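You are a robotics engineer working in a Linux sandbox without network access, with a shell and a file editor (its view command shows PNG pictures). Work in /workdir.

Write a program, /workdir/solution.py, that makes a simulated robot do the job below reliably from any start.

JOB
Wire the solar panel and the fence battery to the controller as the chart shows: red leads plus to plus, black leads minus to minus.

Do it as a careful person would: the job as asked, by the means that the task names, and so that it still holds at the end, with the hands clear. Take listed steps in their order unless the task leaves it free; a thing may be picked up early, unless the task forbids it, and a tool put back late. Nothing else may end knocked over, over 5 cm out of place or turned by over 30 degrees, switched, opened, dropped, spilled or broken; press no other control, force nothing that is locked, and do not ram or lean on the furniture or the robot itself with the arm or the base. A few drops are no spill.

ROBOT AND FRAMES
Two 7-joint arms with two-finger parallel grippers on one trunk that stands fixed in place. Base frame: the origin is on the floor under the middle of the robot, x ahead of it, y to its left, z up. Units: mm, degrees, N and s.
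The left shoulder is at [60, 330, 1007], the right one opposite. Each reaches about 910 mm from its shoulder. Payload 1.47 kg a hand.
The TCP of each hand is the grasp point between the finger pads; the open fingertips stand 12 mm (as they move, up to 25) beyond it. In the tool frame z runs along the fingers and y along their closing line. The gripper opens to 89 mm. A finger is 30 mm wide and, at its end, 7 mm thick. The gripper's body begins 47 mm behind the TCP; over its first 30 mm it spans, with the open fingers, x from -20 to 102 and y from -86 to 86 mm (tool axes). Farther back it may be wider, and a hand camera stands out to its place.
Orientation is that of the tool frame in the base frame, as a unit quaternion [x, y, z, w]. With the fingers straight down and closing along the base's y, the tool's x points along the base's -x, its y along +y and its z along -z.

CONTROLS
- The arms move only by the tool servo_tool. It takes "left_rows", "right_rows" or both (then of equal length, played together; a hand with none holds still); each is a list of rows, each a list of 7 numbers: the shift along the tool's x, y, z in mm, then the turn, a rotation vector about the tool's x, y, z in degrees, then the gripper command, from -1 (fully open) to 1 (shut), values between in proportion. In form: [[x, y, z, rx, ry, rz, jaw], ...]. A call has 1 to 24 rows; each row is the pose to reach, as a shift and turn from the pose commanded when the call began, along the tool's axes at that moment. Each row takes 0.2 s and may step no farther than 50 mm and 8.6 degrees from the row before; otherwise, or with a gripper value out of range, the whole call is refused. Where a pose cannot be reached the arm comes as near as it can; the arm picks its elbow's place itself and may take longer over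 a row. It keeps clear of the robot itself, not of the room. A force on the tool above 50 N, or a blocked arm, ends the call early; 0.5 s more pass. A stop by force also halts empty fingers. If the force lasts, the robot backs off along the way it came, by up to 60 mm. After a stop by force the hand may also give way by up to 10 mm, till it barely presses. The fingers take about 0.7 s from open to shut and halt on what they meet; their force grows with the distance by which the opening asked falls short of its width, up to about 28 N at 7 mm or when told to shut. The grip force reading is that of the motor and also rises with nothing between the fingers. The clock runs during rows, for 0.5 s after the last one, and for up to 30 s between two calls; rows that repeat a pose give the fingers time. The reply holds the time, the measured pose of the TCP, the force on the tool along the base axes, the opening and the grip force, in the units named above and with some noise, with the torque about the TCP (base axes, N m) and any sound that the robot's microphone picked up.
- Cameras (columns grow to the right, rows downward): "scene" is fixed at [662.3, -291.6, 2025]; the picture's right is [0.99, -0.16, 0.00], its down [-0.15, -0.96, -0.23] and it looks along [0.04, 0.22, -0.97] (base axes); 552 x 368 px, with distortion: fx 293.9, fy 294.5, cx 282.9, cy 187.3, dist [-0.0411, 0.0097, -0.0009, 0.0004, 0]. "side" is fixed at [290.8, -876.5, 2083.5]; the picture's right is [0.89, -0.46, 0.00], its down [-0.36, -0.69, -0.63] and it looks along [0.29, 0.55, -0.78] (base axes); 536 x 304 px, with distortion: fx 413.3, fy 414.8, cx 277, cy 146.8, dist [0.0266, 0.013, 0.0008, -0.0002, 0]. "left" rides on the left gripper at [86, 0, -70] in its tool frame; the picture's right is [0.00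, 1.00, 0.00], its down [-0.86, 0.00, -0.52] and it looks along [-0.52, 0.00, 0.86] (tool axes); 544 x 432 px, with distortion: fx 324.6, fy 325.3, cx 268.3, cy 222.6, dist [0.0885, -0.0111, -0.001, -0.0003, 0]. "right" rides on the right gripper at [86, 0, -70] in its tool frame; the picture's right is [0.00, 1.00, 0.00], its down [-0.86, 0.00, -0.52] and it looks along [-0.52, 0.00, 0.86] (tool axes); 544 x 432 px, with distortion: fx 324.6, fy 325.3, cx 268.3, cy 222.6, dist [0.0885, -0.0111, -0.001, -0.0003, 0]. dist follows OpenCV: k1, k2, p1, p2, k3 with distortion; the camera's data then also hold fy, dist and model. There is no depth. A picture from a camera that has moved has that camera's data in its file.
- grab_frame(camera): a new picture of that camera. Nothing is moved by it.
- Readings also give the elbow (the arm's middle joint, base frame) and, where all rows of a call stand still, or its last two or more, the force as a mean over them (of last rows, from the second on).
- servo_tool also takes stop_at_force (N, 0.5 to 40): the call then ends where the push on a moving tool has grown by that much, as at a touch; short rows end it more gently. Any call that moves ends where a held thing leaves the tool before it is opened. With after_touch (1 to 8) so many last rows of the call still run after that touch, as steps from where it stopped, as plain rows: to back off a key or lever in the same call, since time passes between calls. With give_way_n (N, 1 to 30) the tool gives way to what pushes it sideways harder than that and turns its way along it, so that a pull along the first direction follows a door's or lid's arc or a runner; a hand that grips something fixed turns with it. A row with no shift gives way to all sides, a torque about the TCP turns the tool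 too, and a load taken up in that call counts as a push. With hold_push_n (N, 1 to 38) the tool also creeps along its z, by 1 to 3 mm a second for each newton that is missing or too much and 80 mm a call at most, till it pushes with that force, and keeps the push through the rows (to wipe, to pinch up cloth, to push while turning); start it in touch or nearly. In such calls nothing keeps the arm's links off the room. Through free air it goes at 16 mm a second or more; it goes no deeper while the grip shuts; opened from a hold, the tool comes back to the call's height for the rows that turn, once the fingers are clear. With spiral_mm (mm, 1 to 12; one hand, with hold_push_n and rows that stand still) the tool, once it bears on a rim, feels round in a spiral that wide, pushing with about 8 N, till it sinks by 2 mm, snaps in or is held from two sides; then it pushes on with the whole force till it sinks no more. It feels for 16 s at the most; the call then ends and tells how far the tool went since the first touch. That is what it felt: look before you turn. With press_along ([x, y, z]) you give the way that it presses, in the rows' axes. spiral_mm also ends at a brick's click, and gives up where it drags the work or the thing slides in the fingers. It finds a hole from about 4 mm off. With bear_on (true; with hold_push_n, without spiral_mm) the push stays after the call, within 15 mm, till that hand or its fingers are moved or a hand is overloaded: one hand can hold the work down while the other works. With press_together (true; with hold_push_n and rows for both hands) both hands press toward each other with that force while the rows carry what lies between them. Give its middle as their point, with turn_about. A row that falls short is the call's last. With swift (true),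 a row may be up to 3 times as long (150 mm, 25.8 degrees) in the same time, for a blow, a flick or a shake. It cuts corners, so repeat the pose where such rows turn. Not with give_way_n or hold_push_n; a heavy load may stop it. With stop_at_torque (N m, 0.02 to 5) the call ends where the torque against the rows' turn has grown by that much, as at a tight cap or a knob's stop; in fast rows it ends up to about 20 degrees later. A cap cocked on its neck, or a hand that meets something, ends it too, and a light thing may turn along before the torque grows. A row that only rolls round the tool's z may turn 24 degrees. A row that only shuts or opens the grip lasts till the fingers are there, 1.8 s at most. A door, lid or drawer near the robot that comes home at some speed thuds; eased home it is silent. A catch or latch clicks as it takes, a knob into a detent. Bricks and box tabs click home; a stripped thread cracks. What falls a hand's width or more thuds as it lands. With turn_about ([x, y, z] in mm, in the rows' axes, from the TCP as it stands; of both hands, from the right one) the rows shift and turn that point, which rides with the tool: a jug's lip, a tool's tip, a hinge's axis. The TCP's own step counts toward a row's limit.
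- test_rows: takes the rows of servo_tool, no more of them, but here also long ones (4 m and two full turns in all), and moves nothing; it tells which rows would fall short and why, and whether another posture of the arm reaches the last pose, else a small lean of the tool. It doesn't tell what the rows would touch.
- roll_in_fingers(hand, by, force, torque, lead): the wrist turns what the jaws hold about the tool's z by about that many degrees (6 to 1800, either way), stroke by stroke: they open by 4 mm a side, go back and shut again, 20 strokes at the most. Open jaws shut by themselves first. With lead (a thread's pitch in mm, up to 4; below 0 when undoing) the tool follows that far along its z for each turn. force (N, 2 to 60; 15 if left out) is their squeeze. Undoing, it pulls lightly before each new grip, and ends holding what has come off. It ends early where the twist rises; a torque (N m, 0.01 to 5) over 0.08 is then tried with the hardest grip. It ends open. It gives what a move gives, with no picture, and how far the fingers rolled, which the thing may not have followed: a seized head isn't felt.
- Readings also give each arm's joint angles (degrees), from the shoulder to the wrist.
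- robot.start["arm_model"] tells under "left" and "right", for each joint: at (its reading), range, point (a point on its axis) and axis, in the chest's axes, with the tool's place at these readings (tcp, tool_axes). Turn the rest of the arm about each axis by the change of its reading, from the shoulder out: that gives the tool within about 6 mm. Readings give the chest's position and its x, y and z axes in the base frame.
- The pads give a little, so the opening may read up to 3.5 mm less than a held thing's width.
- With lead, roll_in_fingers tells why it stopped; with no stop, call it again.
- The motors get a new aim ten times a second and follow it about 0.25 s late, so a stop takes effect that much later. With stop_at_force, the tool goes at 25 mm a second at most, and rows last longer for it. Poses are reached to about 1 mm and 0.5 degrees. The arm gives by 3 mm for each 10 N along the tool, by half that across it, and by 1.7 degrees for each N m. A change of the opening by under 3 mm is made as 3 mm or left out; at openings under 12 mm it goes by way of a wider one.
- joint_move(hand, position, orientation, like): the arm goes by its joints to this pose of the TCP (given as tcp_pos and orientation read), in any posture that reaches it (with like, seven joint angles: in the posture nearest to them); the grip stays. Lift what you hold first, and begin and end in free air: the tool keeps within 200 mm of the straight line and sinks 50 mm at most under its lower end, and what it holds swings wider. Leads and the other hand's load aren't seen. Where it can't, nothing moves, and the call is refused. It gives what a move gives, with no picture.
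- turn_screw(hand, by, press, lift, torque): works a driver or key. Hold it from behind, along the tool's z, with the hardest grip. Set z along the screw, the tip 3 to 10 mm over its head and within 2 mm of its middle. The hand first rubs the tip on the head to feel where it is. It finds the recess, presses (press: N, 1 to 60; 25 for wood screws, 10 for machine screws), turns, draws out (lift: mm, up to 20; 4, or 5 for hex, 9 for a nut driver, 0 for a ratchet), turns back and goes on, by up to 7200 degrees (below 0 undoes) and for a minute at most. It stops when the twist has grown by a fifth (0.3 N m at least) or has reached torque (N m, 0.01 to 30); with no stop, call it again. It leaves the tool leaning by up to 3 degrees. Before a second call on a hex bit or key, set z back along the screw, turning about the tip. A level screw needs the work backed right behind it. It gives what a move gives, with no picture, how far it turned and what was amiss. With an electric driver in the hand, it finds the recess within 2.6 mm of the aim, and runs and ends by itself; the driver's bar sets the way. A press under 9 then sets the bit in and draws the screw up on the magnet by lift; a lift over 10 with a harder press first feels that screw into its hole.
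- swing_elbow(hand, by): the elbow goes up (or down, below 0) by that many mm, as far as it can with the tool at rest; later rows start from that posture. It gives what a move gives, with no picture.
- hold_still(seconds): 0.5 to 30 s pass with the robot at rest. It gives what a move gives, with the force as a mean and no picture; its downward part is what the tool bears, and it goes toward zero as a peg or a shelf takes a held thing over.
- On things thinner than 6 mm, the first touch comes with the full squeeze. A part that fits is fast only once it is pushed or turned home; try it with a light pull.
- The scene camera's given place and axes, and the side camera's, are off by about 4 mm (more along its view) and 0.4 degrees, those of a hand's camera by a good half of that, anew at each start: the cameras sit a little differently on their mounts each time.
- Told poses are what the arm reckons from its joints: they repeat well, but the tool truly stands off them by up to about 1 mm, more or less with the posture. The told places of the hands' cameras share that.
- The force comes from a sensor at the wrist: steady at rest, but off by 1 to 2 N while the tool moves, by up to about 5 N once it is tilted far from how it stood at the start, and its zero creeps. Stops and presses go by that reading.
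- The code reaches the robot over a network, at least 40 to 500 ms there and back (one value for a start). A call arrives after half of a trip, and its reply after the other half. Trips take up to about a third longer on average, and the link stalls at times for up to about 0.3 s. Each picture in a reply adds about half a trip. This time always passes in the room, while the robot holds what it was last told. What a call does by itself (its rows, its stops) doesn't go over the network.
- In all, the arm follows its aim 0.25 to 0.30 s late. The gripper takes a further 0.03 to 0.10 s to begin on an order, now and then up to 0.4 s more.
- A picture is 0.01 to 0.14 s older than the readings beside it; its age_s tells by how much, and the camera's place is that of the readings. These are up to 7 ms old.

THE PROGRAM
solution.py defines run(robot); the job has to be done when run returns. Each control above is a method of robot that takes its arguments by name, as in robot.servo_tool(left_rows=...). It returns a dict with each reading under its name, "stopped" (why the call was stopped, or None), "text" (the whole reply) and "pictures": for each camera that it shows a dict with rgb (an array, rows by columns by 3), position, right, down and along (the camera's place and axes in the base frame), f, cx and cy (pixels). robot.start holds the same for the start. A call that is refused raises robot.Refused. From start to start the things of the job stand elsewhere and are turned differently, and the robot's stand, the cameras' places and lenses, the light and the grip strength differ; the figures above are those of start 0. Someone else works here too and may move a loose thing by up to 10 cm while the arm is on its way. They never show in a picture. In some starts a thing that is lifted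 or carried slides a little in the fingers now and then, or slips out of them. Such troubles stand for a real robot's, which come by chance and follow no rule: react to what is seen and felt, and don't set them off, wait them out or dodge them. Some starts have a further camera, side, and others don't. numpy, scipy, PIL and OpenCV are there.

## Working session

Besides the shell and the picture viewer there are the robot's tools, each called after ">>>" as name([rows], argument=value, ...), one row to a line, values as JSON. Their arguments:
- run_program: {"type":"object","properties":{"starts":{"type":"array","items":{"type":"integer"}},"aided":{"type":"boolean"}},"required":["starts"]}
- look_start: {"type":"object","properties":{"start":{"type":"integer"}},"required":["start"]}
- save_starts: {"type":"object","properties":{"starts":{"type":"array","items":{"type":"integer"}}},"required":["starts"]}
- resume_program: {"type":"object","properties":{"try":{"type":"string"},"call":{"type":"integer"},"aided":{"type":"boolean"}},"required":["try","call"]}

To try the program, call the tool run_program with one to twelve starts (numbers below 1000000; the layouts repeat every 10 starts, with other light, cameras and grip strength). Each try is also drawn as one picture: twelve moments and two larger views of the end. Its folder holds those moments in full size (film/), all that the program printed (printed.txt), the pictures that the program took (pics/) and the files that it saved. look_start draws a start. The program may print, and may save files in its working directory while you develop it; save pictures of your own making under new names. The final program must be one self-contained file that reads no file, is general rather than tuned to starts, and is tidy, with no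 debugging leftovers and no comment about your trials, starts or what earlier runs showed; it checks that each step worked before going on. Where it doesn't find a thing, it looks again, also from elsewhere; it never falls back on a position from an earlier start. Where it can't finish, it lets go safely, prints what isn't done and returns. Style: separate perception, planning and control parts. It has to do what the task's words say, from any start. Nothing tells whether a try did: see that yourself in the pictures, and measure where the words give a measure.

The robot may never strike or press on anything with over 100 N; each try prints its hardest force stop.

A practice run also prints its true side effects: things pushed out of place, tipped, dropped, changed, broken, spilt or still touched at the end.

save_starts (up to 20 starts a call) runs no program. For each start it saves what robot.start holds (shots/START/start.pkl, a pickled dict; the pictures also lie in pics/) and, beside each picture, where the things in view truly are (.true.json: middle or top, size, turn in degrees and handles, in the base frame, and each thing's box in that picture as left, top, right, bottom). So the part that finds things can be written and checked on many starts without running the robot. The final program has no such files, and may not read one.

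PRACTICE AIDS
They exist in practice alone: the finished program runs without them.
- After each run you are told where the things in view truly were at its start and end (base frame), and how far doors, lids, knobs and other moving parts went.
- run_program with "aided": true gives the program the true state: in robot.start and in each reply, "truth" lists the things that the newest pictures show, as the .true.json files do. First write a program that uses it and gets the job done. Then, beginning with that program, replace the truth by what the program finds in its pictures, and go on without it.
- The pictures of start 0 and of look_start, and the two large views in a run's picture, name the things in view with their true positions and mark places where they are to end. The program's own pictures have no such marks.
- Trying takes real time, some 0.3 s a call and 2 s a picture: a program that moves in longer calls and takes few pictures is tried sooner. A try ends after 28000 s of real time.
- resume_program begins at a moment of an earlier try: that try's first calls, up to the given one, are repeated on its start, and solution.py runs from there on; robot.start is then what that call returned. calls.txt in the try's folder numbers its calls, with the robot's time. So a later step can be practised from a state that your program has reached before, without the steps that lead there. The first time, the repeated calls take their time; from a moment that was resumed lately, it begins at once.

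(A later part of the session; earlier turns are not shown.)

```bash
cd /workdir && cat src/a_parts.py src/b_perception.py
```

```text
"""Wire the solar panel and the fence battery to the charge controller.

The parts, in order: dimensions and geometry, perception (pictures to poses),
planning (poses to grasps, pushes and paths), control (arm motions) and the job.
Lengths are in mm, angles in degrees, forces in N, all in the robot's base frame.
"""
import itertools
from dataclasses import dataclass

import cv2
import numpy as np
from scipy.spatial.transform import Rotation

# ============================================================================
# Dimensions and geometry
# ============================================================================

UP = np.array([0.0, 0.0, 1.0])
LEFT, RIGHT = 1, -1

SOCKET_HEIGHT = 38.0        # of every socket's axis over the bench
SOCKET_PITCH = 45.0         # plus (red disc, on the left) to minus (black disc)
CONTROLLER_PAIR = 52.5      # from the controller's middle to that of either socket pair
BATTERY_SIZE = (98.0, 151.0, 106.0)
PLUG_WIDTH = 14.0
PLUG_NOSE = 13.0            # from a plug's middle to the front of its body
PLUG_TIP = 27.0             # ... to the tip of its pin, and back to the end of its boot
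CORD_WIDTH = 4.5
CORD_LENGTH = 345.0
CORD_STEP = 7.5             # between the points that describe a cord

CAMERA_PLACE = np.array([86.0, 0.0, -70.0])     # in the tool frame
CAMERA_TILT = 31.0                              # tool tilt at which the camera looks straight down
FULL_OPENING = 89.0


def direction(heading):
    """The level unit vector of a heading, or of each in an array."""
    angle = np.radians(heading)
    return np.stack([np.cos(angle), np.sin(angle), np.zeros_like(angle)], axis=-1)


def heading_of(vector):
    return np.degrees(np.arctan2(vector[..., 1], vector[..., 0]))


def wrapped(angle):
    return (angle + 180.0) % 360.0 - 180.0


def level_frame(heading):
    return np.column_stack([direction(heading), direction(heading + 90.0), UP])


def level_distance(a, b):
    return np.linalg.norm((np.asarray(a) - b)[..., :2], axis=-1)


def at_height(point, height):
    return np.array([point[0], point[1], height])


def grid_points(xs, ys, z=0.0):
    return np.array([(x, y, z) for x in xs for y in ys], float)


def tool_frame(heading, tilt):
    """The tool's axes with its camera side toward a heading and the fingers tilted that way from straight down."""
    ahead, angle = direction(heading), np.radians(tilt)
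    x, z = ahead * np.cos(angle) + UP * np.sin(angle), ahead * np.sin(angle) - UP * np.cos(angle)
    return np.stack([x, np.cross(z, x), z], axis=-1)


def make_boxes(*extents):
    """Boxes from (x0, x1, y0, y1, z0, z1), each as its middle and three half axes."""
    spans = np.array(extents, float).reshape(-1, 3, 2)
    halves = np.abs(spans[..., 1] - spans[..., 0]) / 2
    return np.concatenate([spans.mean(axis=2)[:, None], halves[:, None] * np.eye(3)], axis=1)


def placed(boxes, origin, frame):
    moved = boxes @ frame.T
    moved[:, 0] += origin
    return moved


def corners(boxes):
    signs = np.array(list(itertools.product((-1, 1), repeat=3)))
    return boxes[:, :1] + signs @ boxes[:, 1:]


def box_gaps(first, second):
    """For each of the first boxes its least gap to the second ones, by separating axes; below 0 they overlap."""
    a, b = np.broadcast_arrays(first[:, None], second[None])
    crossed = np.cross(a[:, :, 1:, None], b[:, :, None, 1:]).reshape(*a.shape[:2], 9, 3)
    axes = np.concatenate([a[:, :, 1:], b[:, :, 1:], crossed], axis=2)
    axes /= np.linalg.norm(axes, axis=-1, keepdims=True) + 1e-9
    along = np.abs(np.concatenate([a[:, :, :1] - b[:, :, :1], a[:, :, 1:], b[:, :, 1:]], axis=2)
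                   @ axes.swapaxes(2, 3))
    return (along[:, :, 0] - along[:, :, 1:].sum(axis=2)).max(axis=-1).min(axis=1)


def point_gaps(points, boxes):
    """The distance of each point (rows) from each box (columns)."""
    halves = np.linalg.norm(boxes[:, 1:], axis=-1)
    local = np.einsum('nbj,bij->nbi', points[:, None] - boxes[:, 0], boxes[:, 1:]) / halves
    return np.linalg.norm(np.maximum(np.abs(local) - halves, 0), axis=-1)


def fingertip_reach(opening):
    """How far the fingertips stand beyond the TCP."""
    return 25.0 - 12.5 * (max(opening - 31.0, 0.0) / 58.0) ** 2


def hand_boxes(opening):
    """The hand's shape in the tool frame; the four finger boxes come first."""
    inner, tip = opening / 2, fingertip_reach(opening)
    fingers, links = [], []
    for side in (1, -1):
        fingers += [(-15, 15, side * inner, side * (inner + 7), tip - 10, tip),
                    (-16, 16, side * inner, side * (inner + 15), tip - 45, tip - 10)]
    for spread, low, high in ((31, -20, -28), (42, -28, -36), (52, -36, -65)):
        half = min(inner + spread, 86)
        links.append((-16, 16, -half, half, high, low))
    return make_boxes(*fingers, *links, (-30, 30, -52, 52, -80, -47), (-60, 40, -52, 52, -250, -80),
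                      (65, 104, -18, 18, -95, -47))


DEVICE_SHAPES = {   # x into the socket face, y to the left of its middle, z from the bench
    'controller': make_boxes((0, 90, -111, 111, 0, 90), (25, 65, -130, 130, 0, 8)),
    'panel': make_boxes((0, 60, -56, 56, 0, 90), (10, 50, -75, 75, 0, 8), (50, 115, -78, 78, 0, 90),
                        (115, 180, -78, 78, 0, 150), (180, 250, -78, 78, 0, 215)),
    'battery': make_boxes((0, BATTERY_SIZE[0], -BATTERY_SIZE[1] / 2, BATTERY_SIZE[1] / 2, 0, BATTERY_SIZE[2])),
}
PLUG_SHAPE = make_boxes((-15, PLUG_NOSE, -7, 7, -7, 7), (-PLUG_TIP, PLUG_TIP, -4, 4, -4, 4))


@dataclass
class HandPose:
    """A place of the TCP, with the heading and tilt of tool_frame."""
    tcp: np.ndarray
    heading: float
    tilt: float

    @property
    def frame(self):
        return tool_frame(self.heading, self.tilt)

    def shifted(self, shift):
        return HandPose(self.tcp + shift, self.heading, self.tilt)

    def at_height(self, height):
        return HandPose(at_height(self.tcp, height), self.heading, self.tilt)


@dataclass
class Plug:
    """A plug's middle, and the heading in which its pin points."""
    middle: np.ndarray
    heading: float
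    score: float = 0.0

    @property
    def boot(self):
        return self.middle - PLUG_TIP * direction(self.heading)

    @property
    def boxes(self):
        return placed(PLUG_SHAPE, self.middle, level_frame(self.heading))


@dataclass
class Lead:
    """A lead's loose plugs, and its cord as a row of points from the first one."""
    plugs: list
    cord: np.ndarray
    score: float = 0.0

    @property
    def beyond_doubt(self):
        return self.score > 1.45 and all(plug.score > 0.7 for plug in self.plugs)

    @property
    def points(self):
        tips = [plug.middle + k * direction(plug.heading) for plug in self.plugs for k in (-12, 8, 24)]
        return np.vstack([self.cord, *tips])


@dataclass
class Socket:
    """The mouth of a socket, and the heading in which a plug goes in."""
    mouth: np.ndarray
    heading: float
    colour: str

    @property
    def seated_plug(self):
        return Plug(self.mouth - PLUG_NOSE * direction(self.heading), self.heading)


@dataclass
class Device:
    """A box with sockets: the middle of its socket face at their height, and the heading into it."""
    kind: str
    face: np.ndarray
    heading: float

    @property
    def boxes(self):
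        return placed(DEVICE_SHAPES[self.kind], self.face - SOCKET_HEIGHT * UP, level_frame(self.heading))

    def socket(self, colour, pair=0):
        """The plus (red) or minus (black) socket; on the controller, of its LEFT or RIGHT pair."""
        offset = pair * CONTROLLER_PAIR + (0.5 if colour == 'red' else -0.5) * SOCKET_PITCH
        return Socket(self.face + offset * direction(self.heading + 90.0), self.heading, colour)


# ============================================================================
# Perception
# ============================================================================

class View:
    """A hand camera's picture, the colour cues drawn from it and what the fingers hide."""

    def __init__(self, picture, tcp, tool, opening, mount_error):
        self.tcp, self.tool = tcp, tool
        self.position = picture['position'] + tool @ mount_error
        self.axes = np.array([picture['right'], picture['down'], picture['along']], float)
        self.axes /= np.linalg.norm(self.axes, axis=1, keepdims=True)
        self.focal = np.array([picture['f'], picture.get('fy', picture['f'])])
        self.centre = np.array([picture['cx'], picture['cy']])
        self.distortion = np.array(picture.get('dist', np.zeros(5)), float)
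        r, g, b = cv2.split(cv2.GaussianBlur(np.asarray(picture['rgb'], np.float32), (0, 0), 0.6))
        total = r + g + b + 30
        self.light = np.log(np.maximum(r, np.maximum(g, b)) + 10)
        self.red = (r - np.maximum(g, b)) / total
        self.yellow = (np.minimum(r, g) - b) / total
        self.green = (g - r) / total
        self.clear = np.ones_like(r)
        self.clear = self.clear_of(placed(hand_boxes(opening)[:4], tcp, tool))

    def project(self, points):
        local = (points - self.position) @ self.axes.T
        plane = np.clip(local[..., :2] / np.maximum(local[..., 2:], 1.0), -1.5, 1.5)
        x, y = plane[..., 0], plane[..., 1]
        k1, k2, p1, p2, k3 = self.distortion
        r2 = x * x + y * y
        radial = 1 + r2 * (k1 + r2 * (k2 + r2 * k3))
        bent = np.stack([x * radial + 2 * p1 * x * y + p2 * (r2 + 2 * x * x),
                         y * radial + 2 * p2 * x * y + p1 * (r2 + 2 * y * y)], axis=-1)
        return bent * self.focal + self.centre

    def point_at(self, pixel, height):
        """Where a pixel's ray meets a level plane."""
        plane = ((np.asarray(pixel, float) - self.centre) / self.focal).reshape(1, 1, 2)
        ray = np.append(cv2.undistortPoints(plane, np.eye(3), self.distortion).ravel(), 1.0) @ self.axes
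        return self.position + ray * (height - self.position[2]) / ray[2]

    def sample(self, points, *images):
        """The images' values where an array (rows, columns, 3) of points shows; 0 outside the picture."""
        pixels = self.project(points).astype(np.float32)
        return [cv2.remap(image, pixels, None, cv2.INTER_LINEAR) for image in images]

    def clear_of(self, boxes):
        """A mask that is 1 where neither the fingers nor these boxes show."""
        clear = self.clear.copy()
        for outline in self.project(corners(boxes)):
            cv2.fillConvexPoly(clear, cv2.convexHull(np.round(outline).astype(np.int32)), 0)
        return cv2.erode(clear, np.ones((3, 3)), borderValue=0)

    def blobs(self, mask, least):
        """The middles of a mask's patches of at least so many pixels, the largest first."""
        _, _, stats, middles = cv2.connectedComponentsWithStats((mask & (self.clear > 0)).astype(np.uint8))
        areas = stats[1:, cv2.CC_STAT_AREA]
        return [middles[1 + i] for i in np.argsort(-areas) if areas[i] >= least]


def spread(poses, local):
    """Model points at each of many poses (x, y, z, heading): an array (poses, points, 3)."""
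    ahead, left = direction(poses[:, 3])[:, None], direction(poses[:, 3] + 90.0)[:, None]
    return poses[:, None, :3] + local[:, :1] * ahead + local[:, 1:2] * left + local[:, 2:] * UP


def best_pose(score, pose, steps, counts):
    """The best of a grid of poses around one, with so many steps to each side, and its score."""
    offsets = [step * np.arange(-count, count + 1) for step, count in zip(steps, counts)]
    poses = np.asarray(pose, float) + np.stack(np.meshgrid(*offsets), axis=-1).reshape(-1, len(steps))
    scores = score(poses)
    return poses[scores.argmax()], scores.max()


def polished(score, pose, steps, rounds=3):
    """A pose refined on ever finer grids, and its score; a step of 0 keeps that coordinate."""
    steps = np.array(steps, float)
    value = -np.inf
    for _ in range(rounds):
        for _ in range(8):
            before = value
            pose, value = best_pose(score, pose, steps, np.where(steps > 0, 2, 0))
            if value <= before:
                break
        steps /= 2
    return pose, value


def outline(*edges):
    """Points along straight edges (start, end, outward normal, count), and the normal at each."""
    points = np.vstack([np.linspace(start, end, count) for start, end, _, count in edges])
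    normals = np.vstack([np.tile(normal, (count, 1)) for _, _, normal, count in edges])
    return points, normals.astype(float)


# ---- The camera's place on its mount ---------------------------------------

OPEN_FINGER_EDGES = outline(*[edge for s in (1, -1) for edge in (
    ((16, s * 47, 11.7), (16, s * 50, 11.7), (0, 0, 1), 6),
    ((16, s * 51.4, 10), (16, s * 51.4, 1), (0, s, 0), 6),
    ((11, s * 44.4, 11), (-9, s * 44.4, 11), (0, -s, 0), 6),
    ((-14, s * 44.4, 6), (-14, s * 44.4, -13), (0, -s, 0), 6))])


def mount_error(views):
    """How far the camera truly sits from its told place (tool frame), from where the open fingers show."""
    points, normals = OPEN_FINGER_EDGES

    def scorer(band):
        def score(errors):
            total = 0.0
            for view in views:
                inner, outer = (view.sample(view.tcp + (points + k * band * normals - errors[:, None]) @ view.tool.T,
                                            view.light)[0] for k in (-1, 1))
                total += np.tanh(np.abs(outer - inner) / 0.5).mean(axis=1)
            return total / len(views)
        return score

    error, _ = best_pose(scorer(1.5), np.zeros(3), (1, 1, 1), (8, 8, 8))
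    return polished(scorer(0.6), error, (0.5, 0.5, 0.5))


# ---- Sockets and devices ---------------------------------------------------

DISC_RADIUS = 13.0
DISC_RIM = np.array([(0, np.sin(a), np.cos(a)) for a in np.radians(np.arange(30, 331, 20))])
PAIR_DISCS = (('red', SOCKET_PITCH / 2), ('black', -SOCKET_PITCH / 2))


def disc_score(views, discs, band):
    """A score, 0 to 1, for poses of a face: how clearly the rims of its discs show."""
    def score(poses):
        total = 0.0
        for view, (colour, offset) in itertools.product(views, discs):
            cue = view.red / 0.15 if colour == 'red' else view.light / -0.45
            (inner, seen_in), (outer, seen_out) = (
                view.sample(spread(poses, DISC_RIM * (DISC_RADIUS + k * band) + (0, offset, 0)), cue, view.clear)
                for k in (-1, 1))
            total += (np.tanh(inner - outer) * seen_in * seen_out).mean(axis=1)
        return total / (len(views) * len(discs))
    return score


def socket_pairs(view, heights):
    """The poses (x, y, z, heading) of all red discs in a view that have a black one to their right."""
    coarse, fine = disc_score([view], PAIR_DISCS, 3.5), disc_score([view], PAIR_DISCS, 1.5)
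    pairs = []
    for pixel in view.blobs(view.red > 0.15, 40)[:20]:
        poses = np.array([[*(view.point_at(pixel, z) - PAIR_DISCS[0][1] * direction(heading + 90.0)), heading]
                          for z in heights for heading in np.arange(-180.0, 180.0, 5.0)])
        facing = np.einsum('ij,ij->i', poses[:, :3] - view.position, direction(poses[:, 3])) > 30
        pose, _ = polished(coarse, poses[(coarse(poses) * facing).argmax()], (1.5, 1.5, 0, 3), 2)
        pose, value = polished(fine, pose, (0.8, 0.8, 0, 1.5), 2)
        if value > 0.55:
            pairs.append((value, pose))
    return [pose for _, pose in sorted(pairs, key=lambda pair: -pair[0])]


def device_behind(view, pose):
    """The device that a socket pair belongs to, told by its colours; None if they are unclear."""
    def colours(points):
        return view.sample(spread(pose[None], np.array(points, float)), view.yellow, view.green, view.clear)

    yellow, _, seen = colours([(0, y, z) for y in (-45, 0, 45) for z in (-22, -10, 5)])
    if np.median(yellow) > 0.1:
        return Device('battery', pose[:3], pose[3])
    greens = {}
    for pair in (LEFT, 0, RIGHT):
        _, green, seen = colours([(x, y - pair * 100, 50) for x in (6, 12, 18) for y in (-12, 0, 12)])
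        greens[pair] = np.median(green) > 0.05 if seen.min() > 0.5 else None
    if greens[0] is None or (greens[0] and bool(greens[LEFT]) == bool(greens[RIGHT])):
        return None
    if not greens[0]:
        return Device('panel', pose[:3], pose[3])
    pair = LEFT if greens[LEFT] else RIGHT
    return Device('controller', pose[:3] - pair * CONTROLLER_PAIR * direction(pose[3] + 90.0), pose[3])


def fitted_device(device, views, free_height=False):
    """A device's pose refined on all its discs in several views."""
    pairs = (LEFT, RIGHT) if device.kind == 'controller' else (0,)
    discs = [(colour, pair * CONTROLLER_PAIR + offset) for pair in pairs for colour, offset in PAIR_DISCS]
    pose = [*device.face, device.heading]
    for band, size in ((3.5, 2.0), (2.5, 1.0), (1.5, 0.8)):
        pose, _ = polished(disc_score(views, discs, band), pose, (size, size, size * free_height, size))
    return Device(device.kind, pose[:3], pose[3])


def find_devices(views, heights):
    """The devices that the views show, by kind. Given several socket heights to try, it measures that too."""
    found = {}
    for view in views:
        for pose in socket_pairs(view, heights):
            device = device_behind(view, pose)
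            if device is not None:
                found.setdefault(device.kind, device)
    return {kind: fitted_device(device, views, len(heights) > 1) for kind, device in found.items()}


def find_socket(view, socket):
    """A free socket's pose refined from a near view; None if it is not about where it should be."""
    discs = [(socket.colour, 0.0)]
    pose, _ = best_pose(disc_score([view], discs, 3.0), [*socket.mouth, socket.heading], (1.5, 2, 0, 0), (5, 6, 0, 0))
    pose, value = polished(disc_score([view], discs, 1.5), pose, (0.8, 0.8, 0, 0))
    return Socket(pose[:3], socket.heading, socket.colour) if value > 0.45 else None


def tracked_battery(view, battery):
    """The battery found again near where it stood, also with plugs in its sockets; None if it is not there."""
    discs = disc_score([view], PAIR_DISCS, 3.5)

    def score(poses):
        beside = spread(poses, np.array([(0, y, z) for y in (-45, 45) for z in (-12, 5)], float))
        return discs(poses) * (np.median(view.sample(beside, view.yellow)[0], axis=1) > 0.08)

    for count in (4, 52):
        pose, value = max((best_pose(score, [*battery.face, battery.heading + turn], (2.5, 2.5, 0, 0),
                                     (count, count, 0, 0)) for turn in np.arange(-40.0, 41.0, 10.0)),
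                          key=lambda result: result[1])
        found = fitted_device(Device('battery', pose[:3], pose[3]), [view])
        if value > 0.3 and disc_score([view], PAIR_DISCS, 1.5)(np.array([[*found.face, found.heading]]))[0] > 0.45:
            return found
    return None
```

```bash
cd /workdir && cat src/c_leads.py src/e_control.py
```

```text
# ---- Plugs and cords -------------------------------------------------------

CELL = 1.5
BODY_EDGES = outline(*[edge for s in (1, -1) for edge in (
    ((-13, s * 7, 0), (11, s * 7, 0), (0, s, 0), 10),
    ((PLUG_NOSE, s * 3.5, 0), (PLUG_NOSE, s * 5, 0), (1, 0, 0), 3),
    ((-15, s * 5.5, 0), (-15, s * 5.5, 0), (-1, 0, 0), 1))])
BOOT_EDGES = outline(*[((-17, s * 4.2, 0), (-26, s * 3.2, 0), (0, s, 0), 4) for s in (1, -1)])
PIN_EDGES = outline(*[((16, s * 2, 0), (25, s * 2, 0), (0, s, 0), 4) for s in (1, -1)])
NOSE_EDGES = outline(*[edge for s in (1, -1) for edge in (
    ((PLUG_NOSE, s * 3, 5.5), (PLUG_NOSE, s * 5, 5.5), (1, 0, 0), 4),
    ((PLUG_NOSE - 2, s * 7, 5.5), (PLUG_NOSE - 4, s * 7, 5.5), (0, s, 0), 2),
    ((PLUG_NOSE + 3, s * 2, 0), (PLUG_TIP - 1, s * 2, 0), (0, s, 0), 5))])
PAST_NOSE_EDGES = outline(*[edge for s in (1, -1) for edge in (
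    ((PLUG_NOSE + 2.5, s * 7, 5.5), (PLUG_NOSE + 6, s * 7, 5.5), (0, s, 0), 3),
    ((PLUG_TIP + 2, s * 2, 0), (PLUG_TIP + 5, s * 2, 0), (0, s, 0), 3))])
SEATED_EDGES = outline(*[edge for s in (1, -1) for edge in (
    ((-13, s * 7, 3), (2, s * 7, 3), (0, s, 0), 4),
    ((-15, s * 5, 3), (-15, s * 6, 3), (-1, 0, 0), 3),
    ((-19, s * 4, 0), (-26, s * 3.2, 0), (0, s, 0), 3))])
PAST_SHOULDER_EDGES = outline(*[((-17, s * 7, 3), (-20, s * 7, 3), (0, s, 0), 3) for s in (1, -1)])
COLOUR_BLEED = {'red': 2.5, 'black': 0.8}       # by this much a plug and its disc look longer than they are


def edge_marks(view, poses, edges, lift=0.0, by_colour=False, band=1.2):
    """For each pose and edge point, up to 1: how clearly an edge, or a red one, shows there."""
    points, normals = edges
    inner, middle, outer = (view.sample(spread(poses, points + lift * UP + k * band * normals),
                                        view.red if by_colour else view.light)[0] for k in (-1, 0, 1))
    return np.tanh((inner - outer) / 0.12 if by_colour else (np.abs(inner - middle) + np.abs(middle - outer)) / 0.5)


def plug_score(view, colour):
    """A score for poses of a lying plug: a clear outline round an even top, which its shadow lacks."""
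    red = colour == 'red'
    top = grid_points(np.linspace(-11, 9, 8), np.linspace(-3, 3, 5), PLUG_WIDTH / 2)

    def score(poses):
        points, normals = BODY_EDGES
        outward = spread(poses, normals) - poses[:, None, :3]
        faces_camera = ((view.position - spread(poses, points)) * outward).sum(axis=-1) > 0
        body = np.maximum(edge_marks(view, poses, BODY_EDGES, 6, red),
                          edge_marks(view, poses, BODY_EDGES, -5.5, red) * faces_camera)
        marks = np.hstack([body, edge_marks(view, poses, BOOT_EDGES, 0, red), edge_marks(view, poses, PIN_EDGES)])
        uneven = np.ptp(view.sample(spread(poses, top), view.light)[0].reshape(len(poses), 8, 5), axis=2)
        return marks.mean(axis=1) - 0.3 * np.tanh(uneven / 0.5).mean(axis=1)
    return score


def raised_marks(view, middles, frame, edges, band):
    """For each supposed middle of a plug off the bench, 0 to 1: how clearly these of its edges show, dark or lit."""
    points, normals = edges
    inner, outer = (np.array(view.sample(middles[:, None] + (points + k * band * normals) @ frame.T,
                                         view.light, view.red)) for k in (-1, 1))
    light, red = np.abs(inner - outer)
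    return np.tanh(light / 0.35 + red / 0.2).mean(axis=1)


def held_plug_offset(view, middle, frame):
    """How far a held plug sits ahead and to the left of its supposed middle; None if its nose does not show."""
    points, normals = NOSE_EDGES
    if (view.position - middle) @ frame[:, 0] > PLUG_NOSE:      # from ahead, the nose's outline is its lower edge
        points = np.where(normals[:, :1] > 0, points * (1, 1, -1), points)

    def score(offsets):
        middles = middle + offsets @ frame.T
        return (raised_marks(view, middles, frame, (points, normals), 1.0)
                - 0.6 * raised_marks(view, middles, frame, PAST_NOSE_EDGES, 1.0) - 0.006 * np.abs(offsets[:, 0]))

    offset, value = best_pose(score, np.zeros(3), (0.5, 0.5, 0), (26, 5, 0))
    return offset if value > 0.25 else None


def plug_gap(view, socket):
    """How far the plug in a socket stands out from its seat; infinite if no plug shows there."""
    seen = find_socket(view, socket)
    if seen is None:
        return np.inf
    frame = level_frame(seen.heading)

    def score(offsets):
        middles = seen.seated_plug.middle + offsets @ frame.T
        return (raised_marks(view, middles, frame, SEATED_EDGES, 1.2)
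                - 0.3 * raised_marks(view, middles, frame, PAST_SHOULDER_EDGES, 1.2) + 0.01 * offsets[:, 0])

    offset, value = best_pose(score, (-6, 0, 0), (0.5, 0.5, 0), (20, 5, 0))
    return -offset[0] - COLOUR_BLEED[socket.colour] if value > 0.35 else np.inf


class BenchMap:
    """A view redrawn as from straight above, with an 'ink' that marks thin things of one colour."""

    def __init__(self, view, colour, bench, front, obstacles, seated, area):
        self.view, self.colour, self.bench, self.front = view, colour, bench, front
        self.seated = [self.apparent(plug) for plug in seated]
        self.origin = np.array([area[0], area[2]], float)
        x, y = np.meshgrid(np.arange(area[0], area[1], CELL), np.arange(area[2], area[3], CELL), indexing='ij')
        light, red, self.clear = view.sample(np.dstack([x, y, np.full_like(x, bench + 6)]),
                                             view.light, view.red, view.clear_of(obstacles))
        brush = cv2.getStructuringElement(cv2.MORPH_ELLIPSE, (23, 23))
        ink = np.tanh(np.maximum(cv2.morphologyEx(red, cv2.MORPH_TOPHAT, brush) - 0.04, 0) / 0.12)
        if colour == 'black':
            ink = (1 - ink) * np.tanh(cv2.morphologyEx(light, cv2.MORPH_BLACKHAT, brush) / 0.5)
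        self.ink = ink * self.clear

    def apparent(self, plug):
        """Where a plug above the bench shows on the map."""
        middle = self.view.point_at(self.view.project(plug.middle), self.bench + PLUG_WIDTH / 2)
        return Plug(middle, plug.heading)

    def values(self, image, points):
        cells = ((points[..., :2] - self.origin) / CELL)[..., ::-1].astype(np.float32)
        return cv2.remap(image, np.ascontiguousarray(cells), None, cv2.INTER_LINEAR)

    def stroke_end(self, poses):
        """A score for poses of a plug: ink on its body and cord, and none beside or ahead of it."""
        def ink(points):
            return self.values(self.ink, spread(poses, points))

        ahead = 36 * direction(np.linspace(-65.0, 65.0, 19))
        return (ink(grid_points((-10, -3, 4, 10), (-4, 0, 4))).mean(axis=1)
                + 0.4 * ink(grid_points((-22, -32, -42), (0,))).mean(axis=1)
                - 0.3 * ink(grid_points((-8, 6), (-15, 15))).mean(axis=1) - 0.6 * ink(ahead).max(axis=1))

    def fitted_plug(self, guess):
        outline_score = plug_score(self.view, self.colour)

        def score(poses):
            return outline_score(poses) + 0.25 * self.stroke_end(poses)

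        pose, _ = best_pose(score, [*guess.middle, guess.heading], (1.6, 1.6, 0, 7), (8, 8, 0, 3))
        pose, value = polished(score, pose, (0.8, 0.8, 0, 3), 2)
        return Plug(pose[:3], wrapped(pose[3]), float(value))

    def plug_near(self, guess):
        """The best fit of a plug about where one was seen before."""
        return max([self.fitted_plug(guess), *self.plugs(3)],
                   key=lambda plug: plug.score - 0.015 * max(level_distance(plug.middle, guess.middle) - 12, 0))

    def plugs(self, most=6):
        """The likeliest lying plugs, the best first."""
        cells = np.argwhere(cv2.blur(self.ink, (7, 7))[::2, ::2] > 0.35)
        cells = cells[self.origin[0] + 2 * CELL * cells[:, 0] > self.front][:30000]
        if not len(cells):
            return []
        spots = np.column_stack([self.origin + 2 * CELL * cells, np.full(len(cells), self.bench + PLUG_WIDTH / 2)])
        headings = np.arange(-180.0, 180.0, 15.0)
        answers = np.array([self.stroke_end(np.column_stack([spots, np.full(len(spots), heading)]))
                            for heading in headings])
        best, found = answers.max(axis=0), []
        for plug in self.seated:
            best[level_distance(spots, plug.middle) < 25] = 0
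        while len(found) < most and best.max() > 0.45:
            k = best.argmax()
            best[level_distance(spots, spots[k]) < 20] = 0
            found.append(self.fitted_plug(Plug(spots[k], headings[answers[:, k].argmax()])))
        found.sort(key=lambda plug: -plug.score)
        return [plug for k, plug in enumerate(found)
                if all(level_distance(plug.middle, better.middle) > 13 for better in found[:k])
                and all(level_distance(plug.middle, seated.middle) > 22 for seated in self.seated)]

    def cord(self, plug, length, goal=None):
        """The cord followed from a plug's boot, to another plug if one is given, and how well it shows."""
        turns = np.array([-24.0, -14.0, -7.0, 0.0, 7.0, 14.0, 24.0])
        paths = at_height(plug.boot, self.bench + CORD_WIDTH / 2)[None, None]
        headings, scores = np.array([plug.heading + 180.0]), np.zeros(1)
        count, ends = int(length / CORD_STEP), []
        for step in range(count + (0 if goal is None else 4)):
            parent = np.repeat(np.arange(len(paths)), len(turns))
            turn = np.tile(turns, len(paths))
            headings = headings[parent] + turn
            tips = paths[parent, -1] + CORD_STEP * direction(headings)
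            probes = spread(np.column_stack([tips, headings]),
                            np.array([(x, y, 0.0) for x in (-4, 0) for y in (0, -7, 7)]))
            ink, seen = self.values(self.ink, probes), self.values(self.clear, probes).mean(axis=1)
            scores = scores[parent] + ink @ np.tile([0.5, -0.2, -0.2], 2) + 0.15 * (1 - seen) - (turn / 45) ** 2
            ranks = scores.copy()
            if goal is not None:
                miss = level_distance(tips, goal.boot)
                ranks -= 0.3 * np.maximum(miss - CORD_STEP * (count + 2 - step), 0)
            order = np.argsort(-ranks)
            cells = np.column_stack([tips[order, :2] // 4, headings[order] % 360 // 12])
            keep = order[np.sort(np.unique(cells, axis=0, return_index=True)[1])[:400]]
            paths = np.concatenate([paths[parent[keep]], tips[keep, None]], axis=1)
            headings, scores = headings[keep], scores[keep]
            if goal is not None and step >= count - 6:
                closed = scores - 0.4 * miss[keep] - 0.05 * np.abs(wrapped(headings - goal.heading))
                ends.append((closed.max() / (step + 1), paths[closed.argmax()]))
        value, path = max(ends, key=lambda end: end[0]) if ends else (scores[0] / count, paths[0])
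        return path, value

    def lead(self, anchor=None):
        """The likeliest lead, or None: two loose plugs that a cord joins, or one joined to a seated anchor plug."""
        plugs = [plug for plug in self.plugs() if plug.score > 0.45][:4]
        leads = []
        for loose in itertools.combinations(plugs, 2 if anchor is None else 1):
            goal = loose[1] if anchor is None else self.apparent(anchor)
            if level_distance(loose[0].boot, goal.boot) < CORD_LENGTH:
                cord, value = self.cord(loose[0], CORD_LENGTH, goal)
                leads.append(Lead(list(loose), cord, value + np.mean([plug.score for plug in loose])))
        return max(leads, key=lambda lead: lead.score, default=None)

    def seated_lead(self, first, second):
        """The lead between two seated plugs, its cord rising to them from the bench."""
        cord, value = self.cord(self.apparent(first), CORD_LENGTH, self.apparent(second))
        from_end = CORD_STEP * np.minimum(np.arange(len(cord)), np.arange(len(cord))[::-1])
        heights = (SOCKET_HEIGHT - CORD_WIDTH / 2) * np.clip(1.2 - from_end / 100, 0, 1)
        to_camera = self.view.position - cord
        return Lead([], cord + to_camera * (heights / to_camera[:, 2])[:, None], value + 1)

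    def partial_lead(self):
        """The likeliest lead of which only one plug shows, or None."""
        leads = []
        for plug in [plug for plug in self.plugs() if plug.score > 0.55][:3]:
            cord, value = self.cord(plug, CORD_LENGTH)
            leads.append(Lead([plug], cord, value + plug.score - 0.7))
        return max(leads, key=lambda lead: lead.score, default=None)

# ============================================================================
# Control
# ============================================================================

GUARD_FORCE = 12.0          # ends any slow move near the things on the bench
TUG_FORCE = 25.0            # more than it takes to draw out a plug, or a cord from under the battery's edge
SLIDE_FORCE = 36.0          # more than it takes to slide the battery
LIGHT_PULL = 2.5            # a seated plug holds against this
IN_HOLE = 4.5               # a pin that has gone this far past the socket's face is in the hole
PUSH_STEPS = [(18, 0)] * 7 + [(20, rock) for rock in (2, 0, -2, 0, 4, 4, 0, -4, -4, 0)] + [
    (26, rock) for rock in (0, 3, 6, 6, 3, 0, -3, -6, -6, -3, 0, 0)]        # each a force and a tilt about the pin


class Setback(Exception):
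    """A step has not worked out; the job recovers from it and tries again."""


class Arm:
    """One arm with its gripper and camera, and their latest readings."""

    def __init__(self, robot, side):
        self.robot, self.side = robot, side
        self.name = 'left' if side == LEFT else 'right'
        self.asked_opening = FULL_OPENING
        self.mount_error = np.zeros(3)
        self.read(robot.start)

    def read(self, reply):
        self.reply = reply
        self.frame = Rotation.from_quat(reply[f'{self.name}_orientation']).as_matrix()
        self.pose = HandPose(np.array(reply[f'{self.name}_tcp_pos'], float),
                             float(wrapped(heading_of(self.frame[:, 1]) + 90.0)),
                             float(np.degrees(np.arctan2(self.frame[2, 0], -self.frame[2, 2]))))
        self.force = np.array(reply[f'{self.name}_ft_force'], float)
        self.elbow = np.array(reply[f'{self.name}_elbow'], float)
        self.opening = reply[f'{self.name}_width']

    def call(self, control, **arguments):
        try:
            self.read(control(**arguments))
        except self.robot.Refused as refusal:
            raise Setback(f'a move was refused ({refusal})') from None

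    def move(self, *poses, step=36.0, rest=0, **options):
        """Pass through poses; False if the move was stopped or fell short."""
        way = waypoints([self.pose, *poses], step, 7.0) + [poses[-1] if poses else self.pose] * rest
        jaw = 1 - 2 * self.asked_opening / FULL_OPENING
        for first in range(0, len(way), 24):
            part = way[first:first + 24]
            rows = [[*((pose.tcp - self.pose.tcp) @ self.frame).tolist(),
                     *Rotation.from_matrix(self.frame.T @ pose.frame).as_rotvec(degrees=True).tolist(), jaw]
                    for pose in part]
            self.call(self.robot.servo_tool, **{f'{self.name}_rows': rows}, **options)
            if self.reply['stopped'] or np.linalg.norm(self.pose.tcp - part[-1].tcp) > 12:
                return False
        return True

    def shift(self, shift, **options):
        return self.move(self.pose.shifted(shift), **options)

    def go(self, *poses, **options):
        """Pass through poses, and take it as a setback if that fails."""
        if not self.move(*poses, **options):
            raise Setback('the hand met something' if self.reply['stopped'] else 'the arm fell short of its goal')

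    def creep(self, *poses):
        self.go(*poses, step=20, stop_at_force=GUARD_FORCE)

    def travel(self, goal, obstacles, bench):
        """Take the empty hand to a pose over the bench, in legs after each of which the elbow is set back."""
        shape = hand_boxes(max(self.opening, self.asked_opening))
        for leg in waypoints([self.pose, *route([self.pose, goal], self.side, shape, obstacles, bench + TRAVEL_HEIGHT)],
                             200, 40):
            self.go(leg)
            correction = elbow_correction(self.elbow, self.pose, self.side)
            if abs(correction) > 25:
                self.call(self.robot.swing_elbow, hand=self.name, by=correction)

    def swing(self, pose):
        """Go by the joints to a pose in free air, with the elbow out so that the wrist stays bent."""
        turn = azimuth(pose.tcp, self.side)
        self.call(self.robot.joint_move, hand=self.name, position=pose.tcp.tolist(),
                  orientation=Rotation.from_matrix(pose.frame).as_quat().tolist(),
                  like=[-self.side * turn - 95, 60, 118, 135, -70, 70, self.side * (pose.heading - turn) + 50])

    def grip(self, opening):
        self.asked_opening = opening
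        self.move(rest=2)

    @property
    def holds_plug(self):
        return self.asked_opening == 0 and abs(self.opening - PLUG_WIDTH) < 2.5

    def look(self):
        picture = self.robot.grab_frame(camera=self.name)['pictures'][self.name]
        return View(picture, self.pose.tcp, self.frame, self.opening, self.mount_error)

    def calibrate(self, views):
        """Correct the camera's place, in these views and all later ones, by where they show the open fingers."""
        error, _ = mount_error(views)
        self.mount_error = self.mount_error + error
        for view in views:
            view.position = view.position + view.tool @ error


def take(arm, grasp, obstacles, bench, lift):
    """Come down on a grasp until the fingertips touch, rise by lift and shut; gives the height over the plan's."""
    arm.asked_opening = grasp.opening
    arm.travel(grasp.pose.at_height(bench + TRAVEL_HEIGHT), obstacles, bench)
    arm.creep(grasp.pose.shifted(18 * UP))
    arm.move(grasp.pose.shifted(-7 * UP), step=2, stop_at_force=4)
    if arm.pose.tcp[2] - grasp.pose.tcp[2] > 6:
        raise Setback('the fingers came down on something')
    arm.shift(lift * UP)
    arm.grip(0)
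    return arm.pose.tcp[2] - grasp.pose.tcp[2]


def let_go(arm, opening, away):
    """Open the fingers a little and draw the hand off."""
    arm.grip(opening)
    arm.shift(away, step=20)


def draw_out(arm, plug, tilt, obstacles, bench):
    """Take a plug that stands in a socket and draw it out."""
    pose, ahead = grip_pose(plug, tilt), direction(plug.heading)
    arm.asked_opening = 24
    arm.travel(pose.shifted(60 * UP - 15 * ahead), obstacles, bench)
    arm.creep(pose)
    arm.grip(0)
    if not arm.holds_plug:
        raise Setback('the fingers missed the plug in its socket')
    arm.go(pose.shifted(-30 * ahead), step=3, stop_at_force=TUG_FORCE)


class Insertion:
    """Seats a held plug by feel, given the pose at which its pin's tip meets the mouth of the socket."""

    def __init__(self, arm, touch, mouth):
        self.arm, self.touch = arm, touch
        self.ahead = direction(touch.heading)
        self.tip = (mouth - touch.tcp) @ touch.frame
        self.unloaded = arm.force
        self.pitch = 0.0        # by which the plug is held nose down

    @property
    def depth(self):
        return (self.arm.pose.tcp - self.touch.tcp) @ self.ahead

    @property
    def push(self):
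        return (self.unloaded - self.arm.force) @ self.ahead

    def carry_out(self):
        """True if the plug has snapped in and stays there."""
        self.arm.creep(self.touch.shifted(-18 * self.ahead), self.touch.shifted(-5 * self.ahead))
        self.unloaded = self.arm.force
        self.arm.move(self.touch.shifted(7 * self.ahead), step=1.5, stop_at_force=7)
        seated = self.find_hole() and self.push_home() and self.holds_against_pull()
        self.press(0)
        return seated

    def press(self, force, rock=0.0):
        """One small step toward a push of this force, giving way to side loads and tilted about the pin by rock."""
        arm = self.arm
        sideways, missing = arm.force - self.unloaded + self.push * self.ahead, force - self.push
        tip = (arm.pose.tcp + arm.frame @ self.tip + np.clip(0.3 * sideways, -1.2, 1.2)
               + (min(0.5 * missing, 2) if missing > 0 else 0.35 * missing) * self.ahead)
        heading, tilt = self.touch.heading, self.touch.tilt + self.pitch + rock
        arm.move(HandPose(tip - tool_frame(heading, tilt) @ self.tip, heading, tilt), step=1, rest=2)

    def find_hole(self):
        """Let the pin slide into the hole, or else feel round for it and learn from its height how the plug is held."""
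        inside = IN_HOLE
        for width in (None, 4, 10):
            if width is not None:
                inside = min(inside, self.depth + 3)
                self.press(0)
                along = self.ahead @ self.arm.frame
                self.arm.move(rest=2, hold_push_n=9, spiral_mm=width, press_along=along.tolist())
            for _ in range(3):
                if self.depth < inside:
                    self.press(11)
            if self.depth >= inside:
                if width is not None:
                    raised = self.arm.pose.tcp[2] - self.touch.tcp[2]
                    self.pitch = float(np.clip(np.degrees(raised / PLUG_TIP), -10, 10))
                return True
        return False

    def push_home(self):
        """Push ever harder, and rock a plug that binds, until it is heard to snap in."""
        for force, rock in PUSH_STEPS:
            if 'snap' in self.arm.reply['text'] or self.depth > 22 or not self.arm.holds_plug:
                break
            self.press(force, rock)
        return 'snap' in self.arm.reply['text']

    def holds_against_pull(self):
        least = self.depth - 3
        for _ in range(8):
            if self.depth > least and self.push > -LIGHT_PULL:
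                self.press(-LIGHT_PULL - 2)
        return self.depth > least


def slide_battery(arm, push, obstacles, bench):
    """Make a push and draw the hand off again."""
    poses = [push_pose(state, push.turn) for state in push.states]
    start = push_pose(push.start, push.turn, short=12)
    arm.asked_opening = push.opening
    arm.travel(start.at_height(bench + TRAVEL_HEIGHT), obstacles, bench)
    arm.creep(start)
    arm.move(*poses, stop_at_force=SLIDE_FORCE)
    ahead = direction(push.states[-1, 3] + push.turn)
    for _ in range(6):      # the arm gives under the load, so the hand lags
        lag = (poses[-1].tcp - arm.pose.tcp) @ ahead
        if lag < 3 or 'force' in (arm.reply['stopped'] or '') or np.linalg.norm(arm.force) > SLIDE_FORCE:
            break
        arm.shift(min(0.6 * lag, 6) * ahead, step=3, stop_at_force=SLIDE_FORCE - 10)
    back = arm.pose.shifted(-12 * ahead)
    for _ in range(3):
        if level_distance(arm.pose.tcp, back.tcp) > 3:
            arm.move(back, step=7)
```

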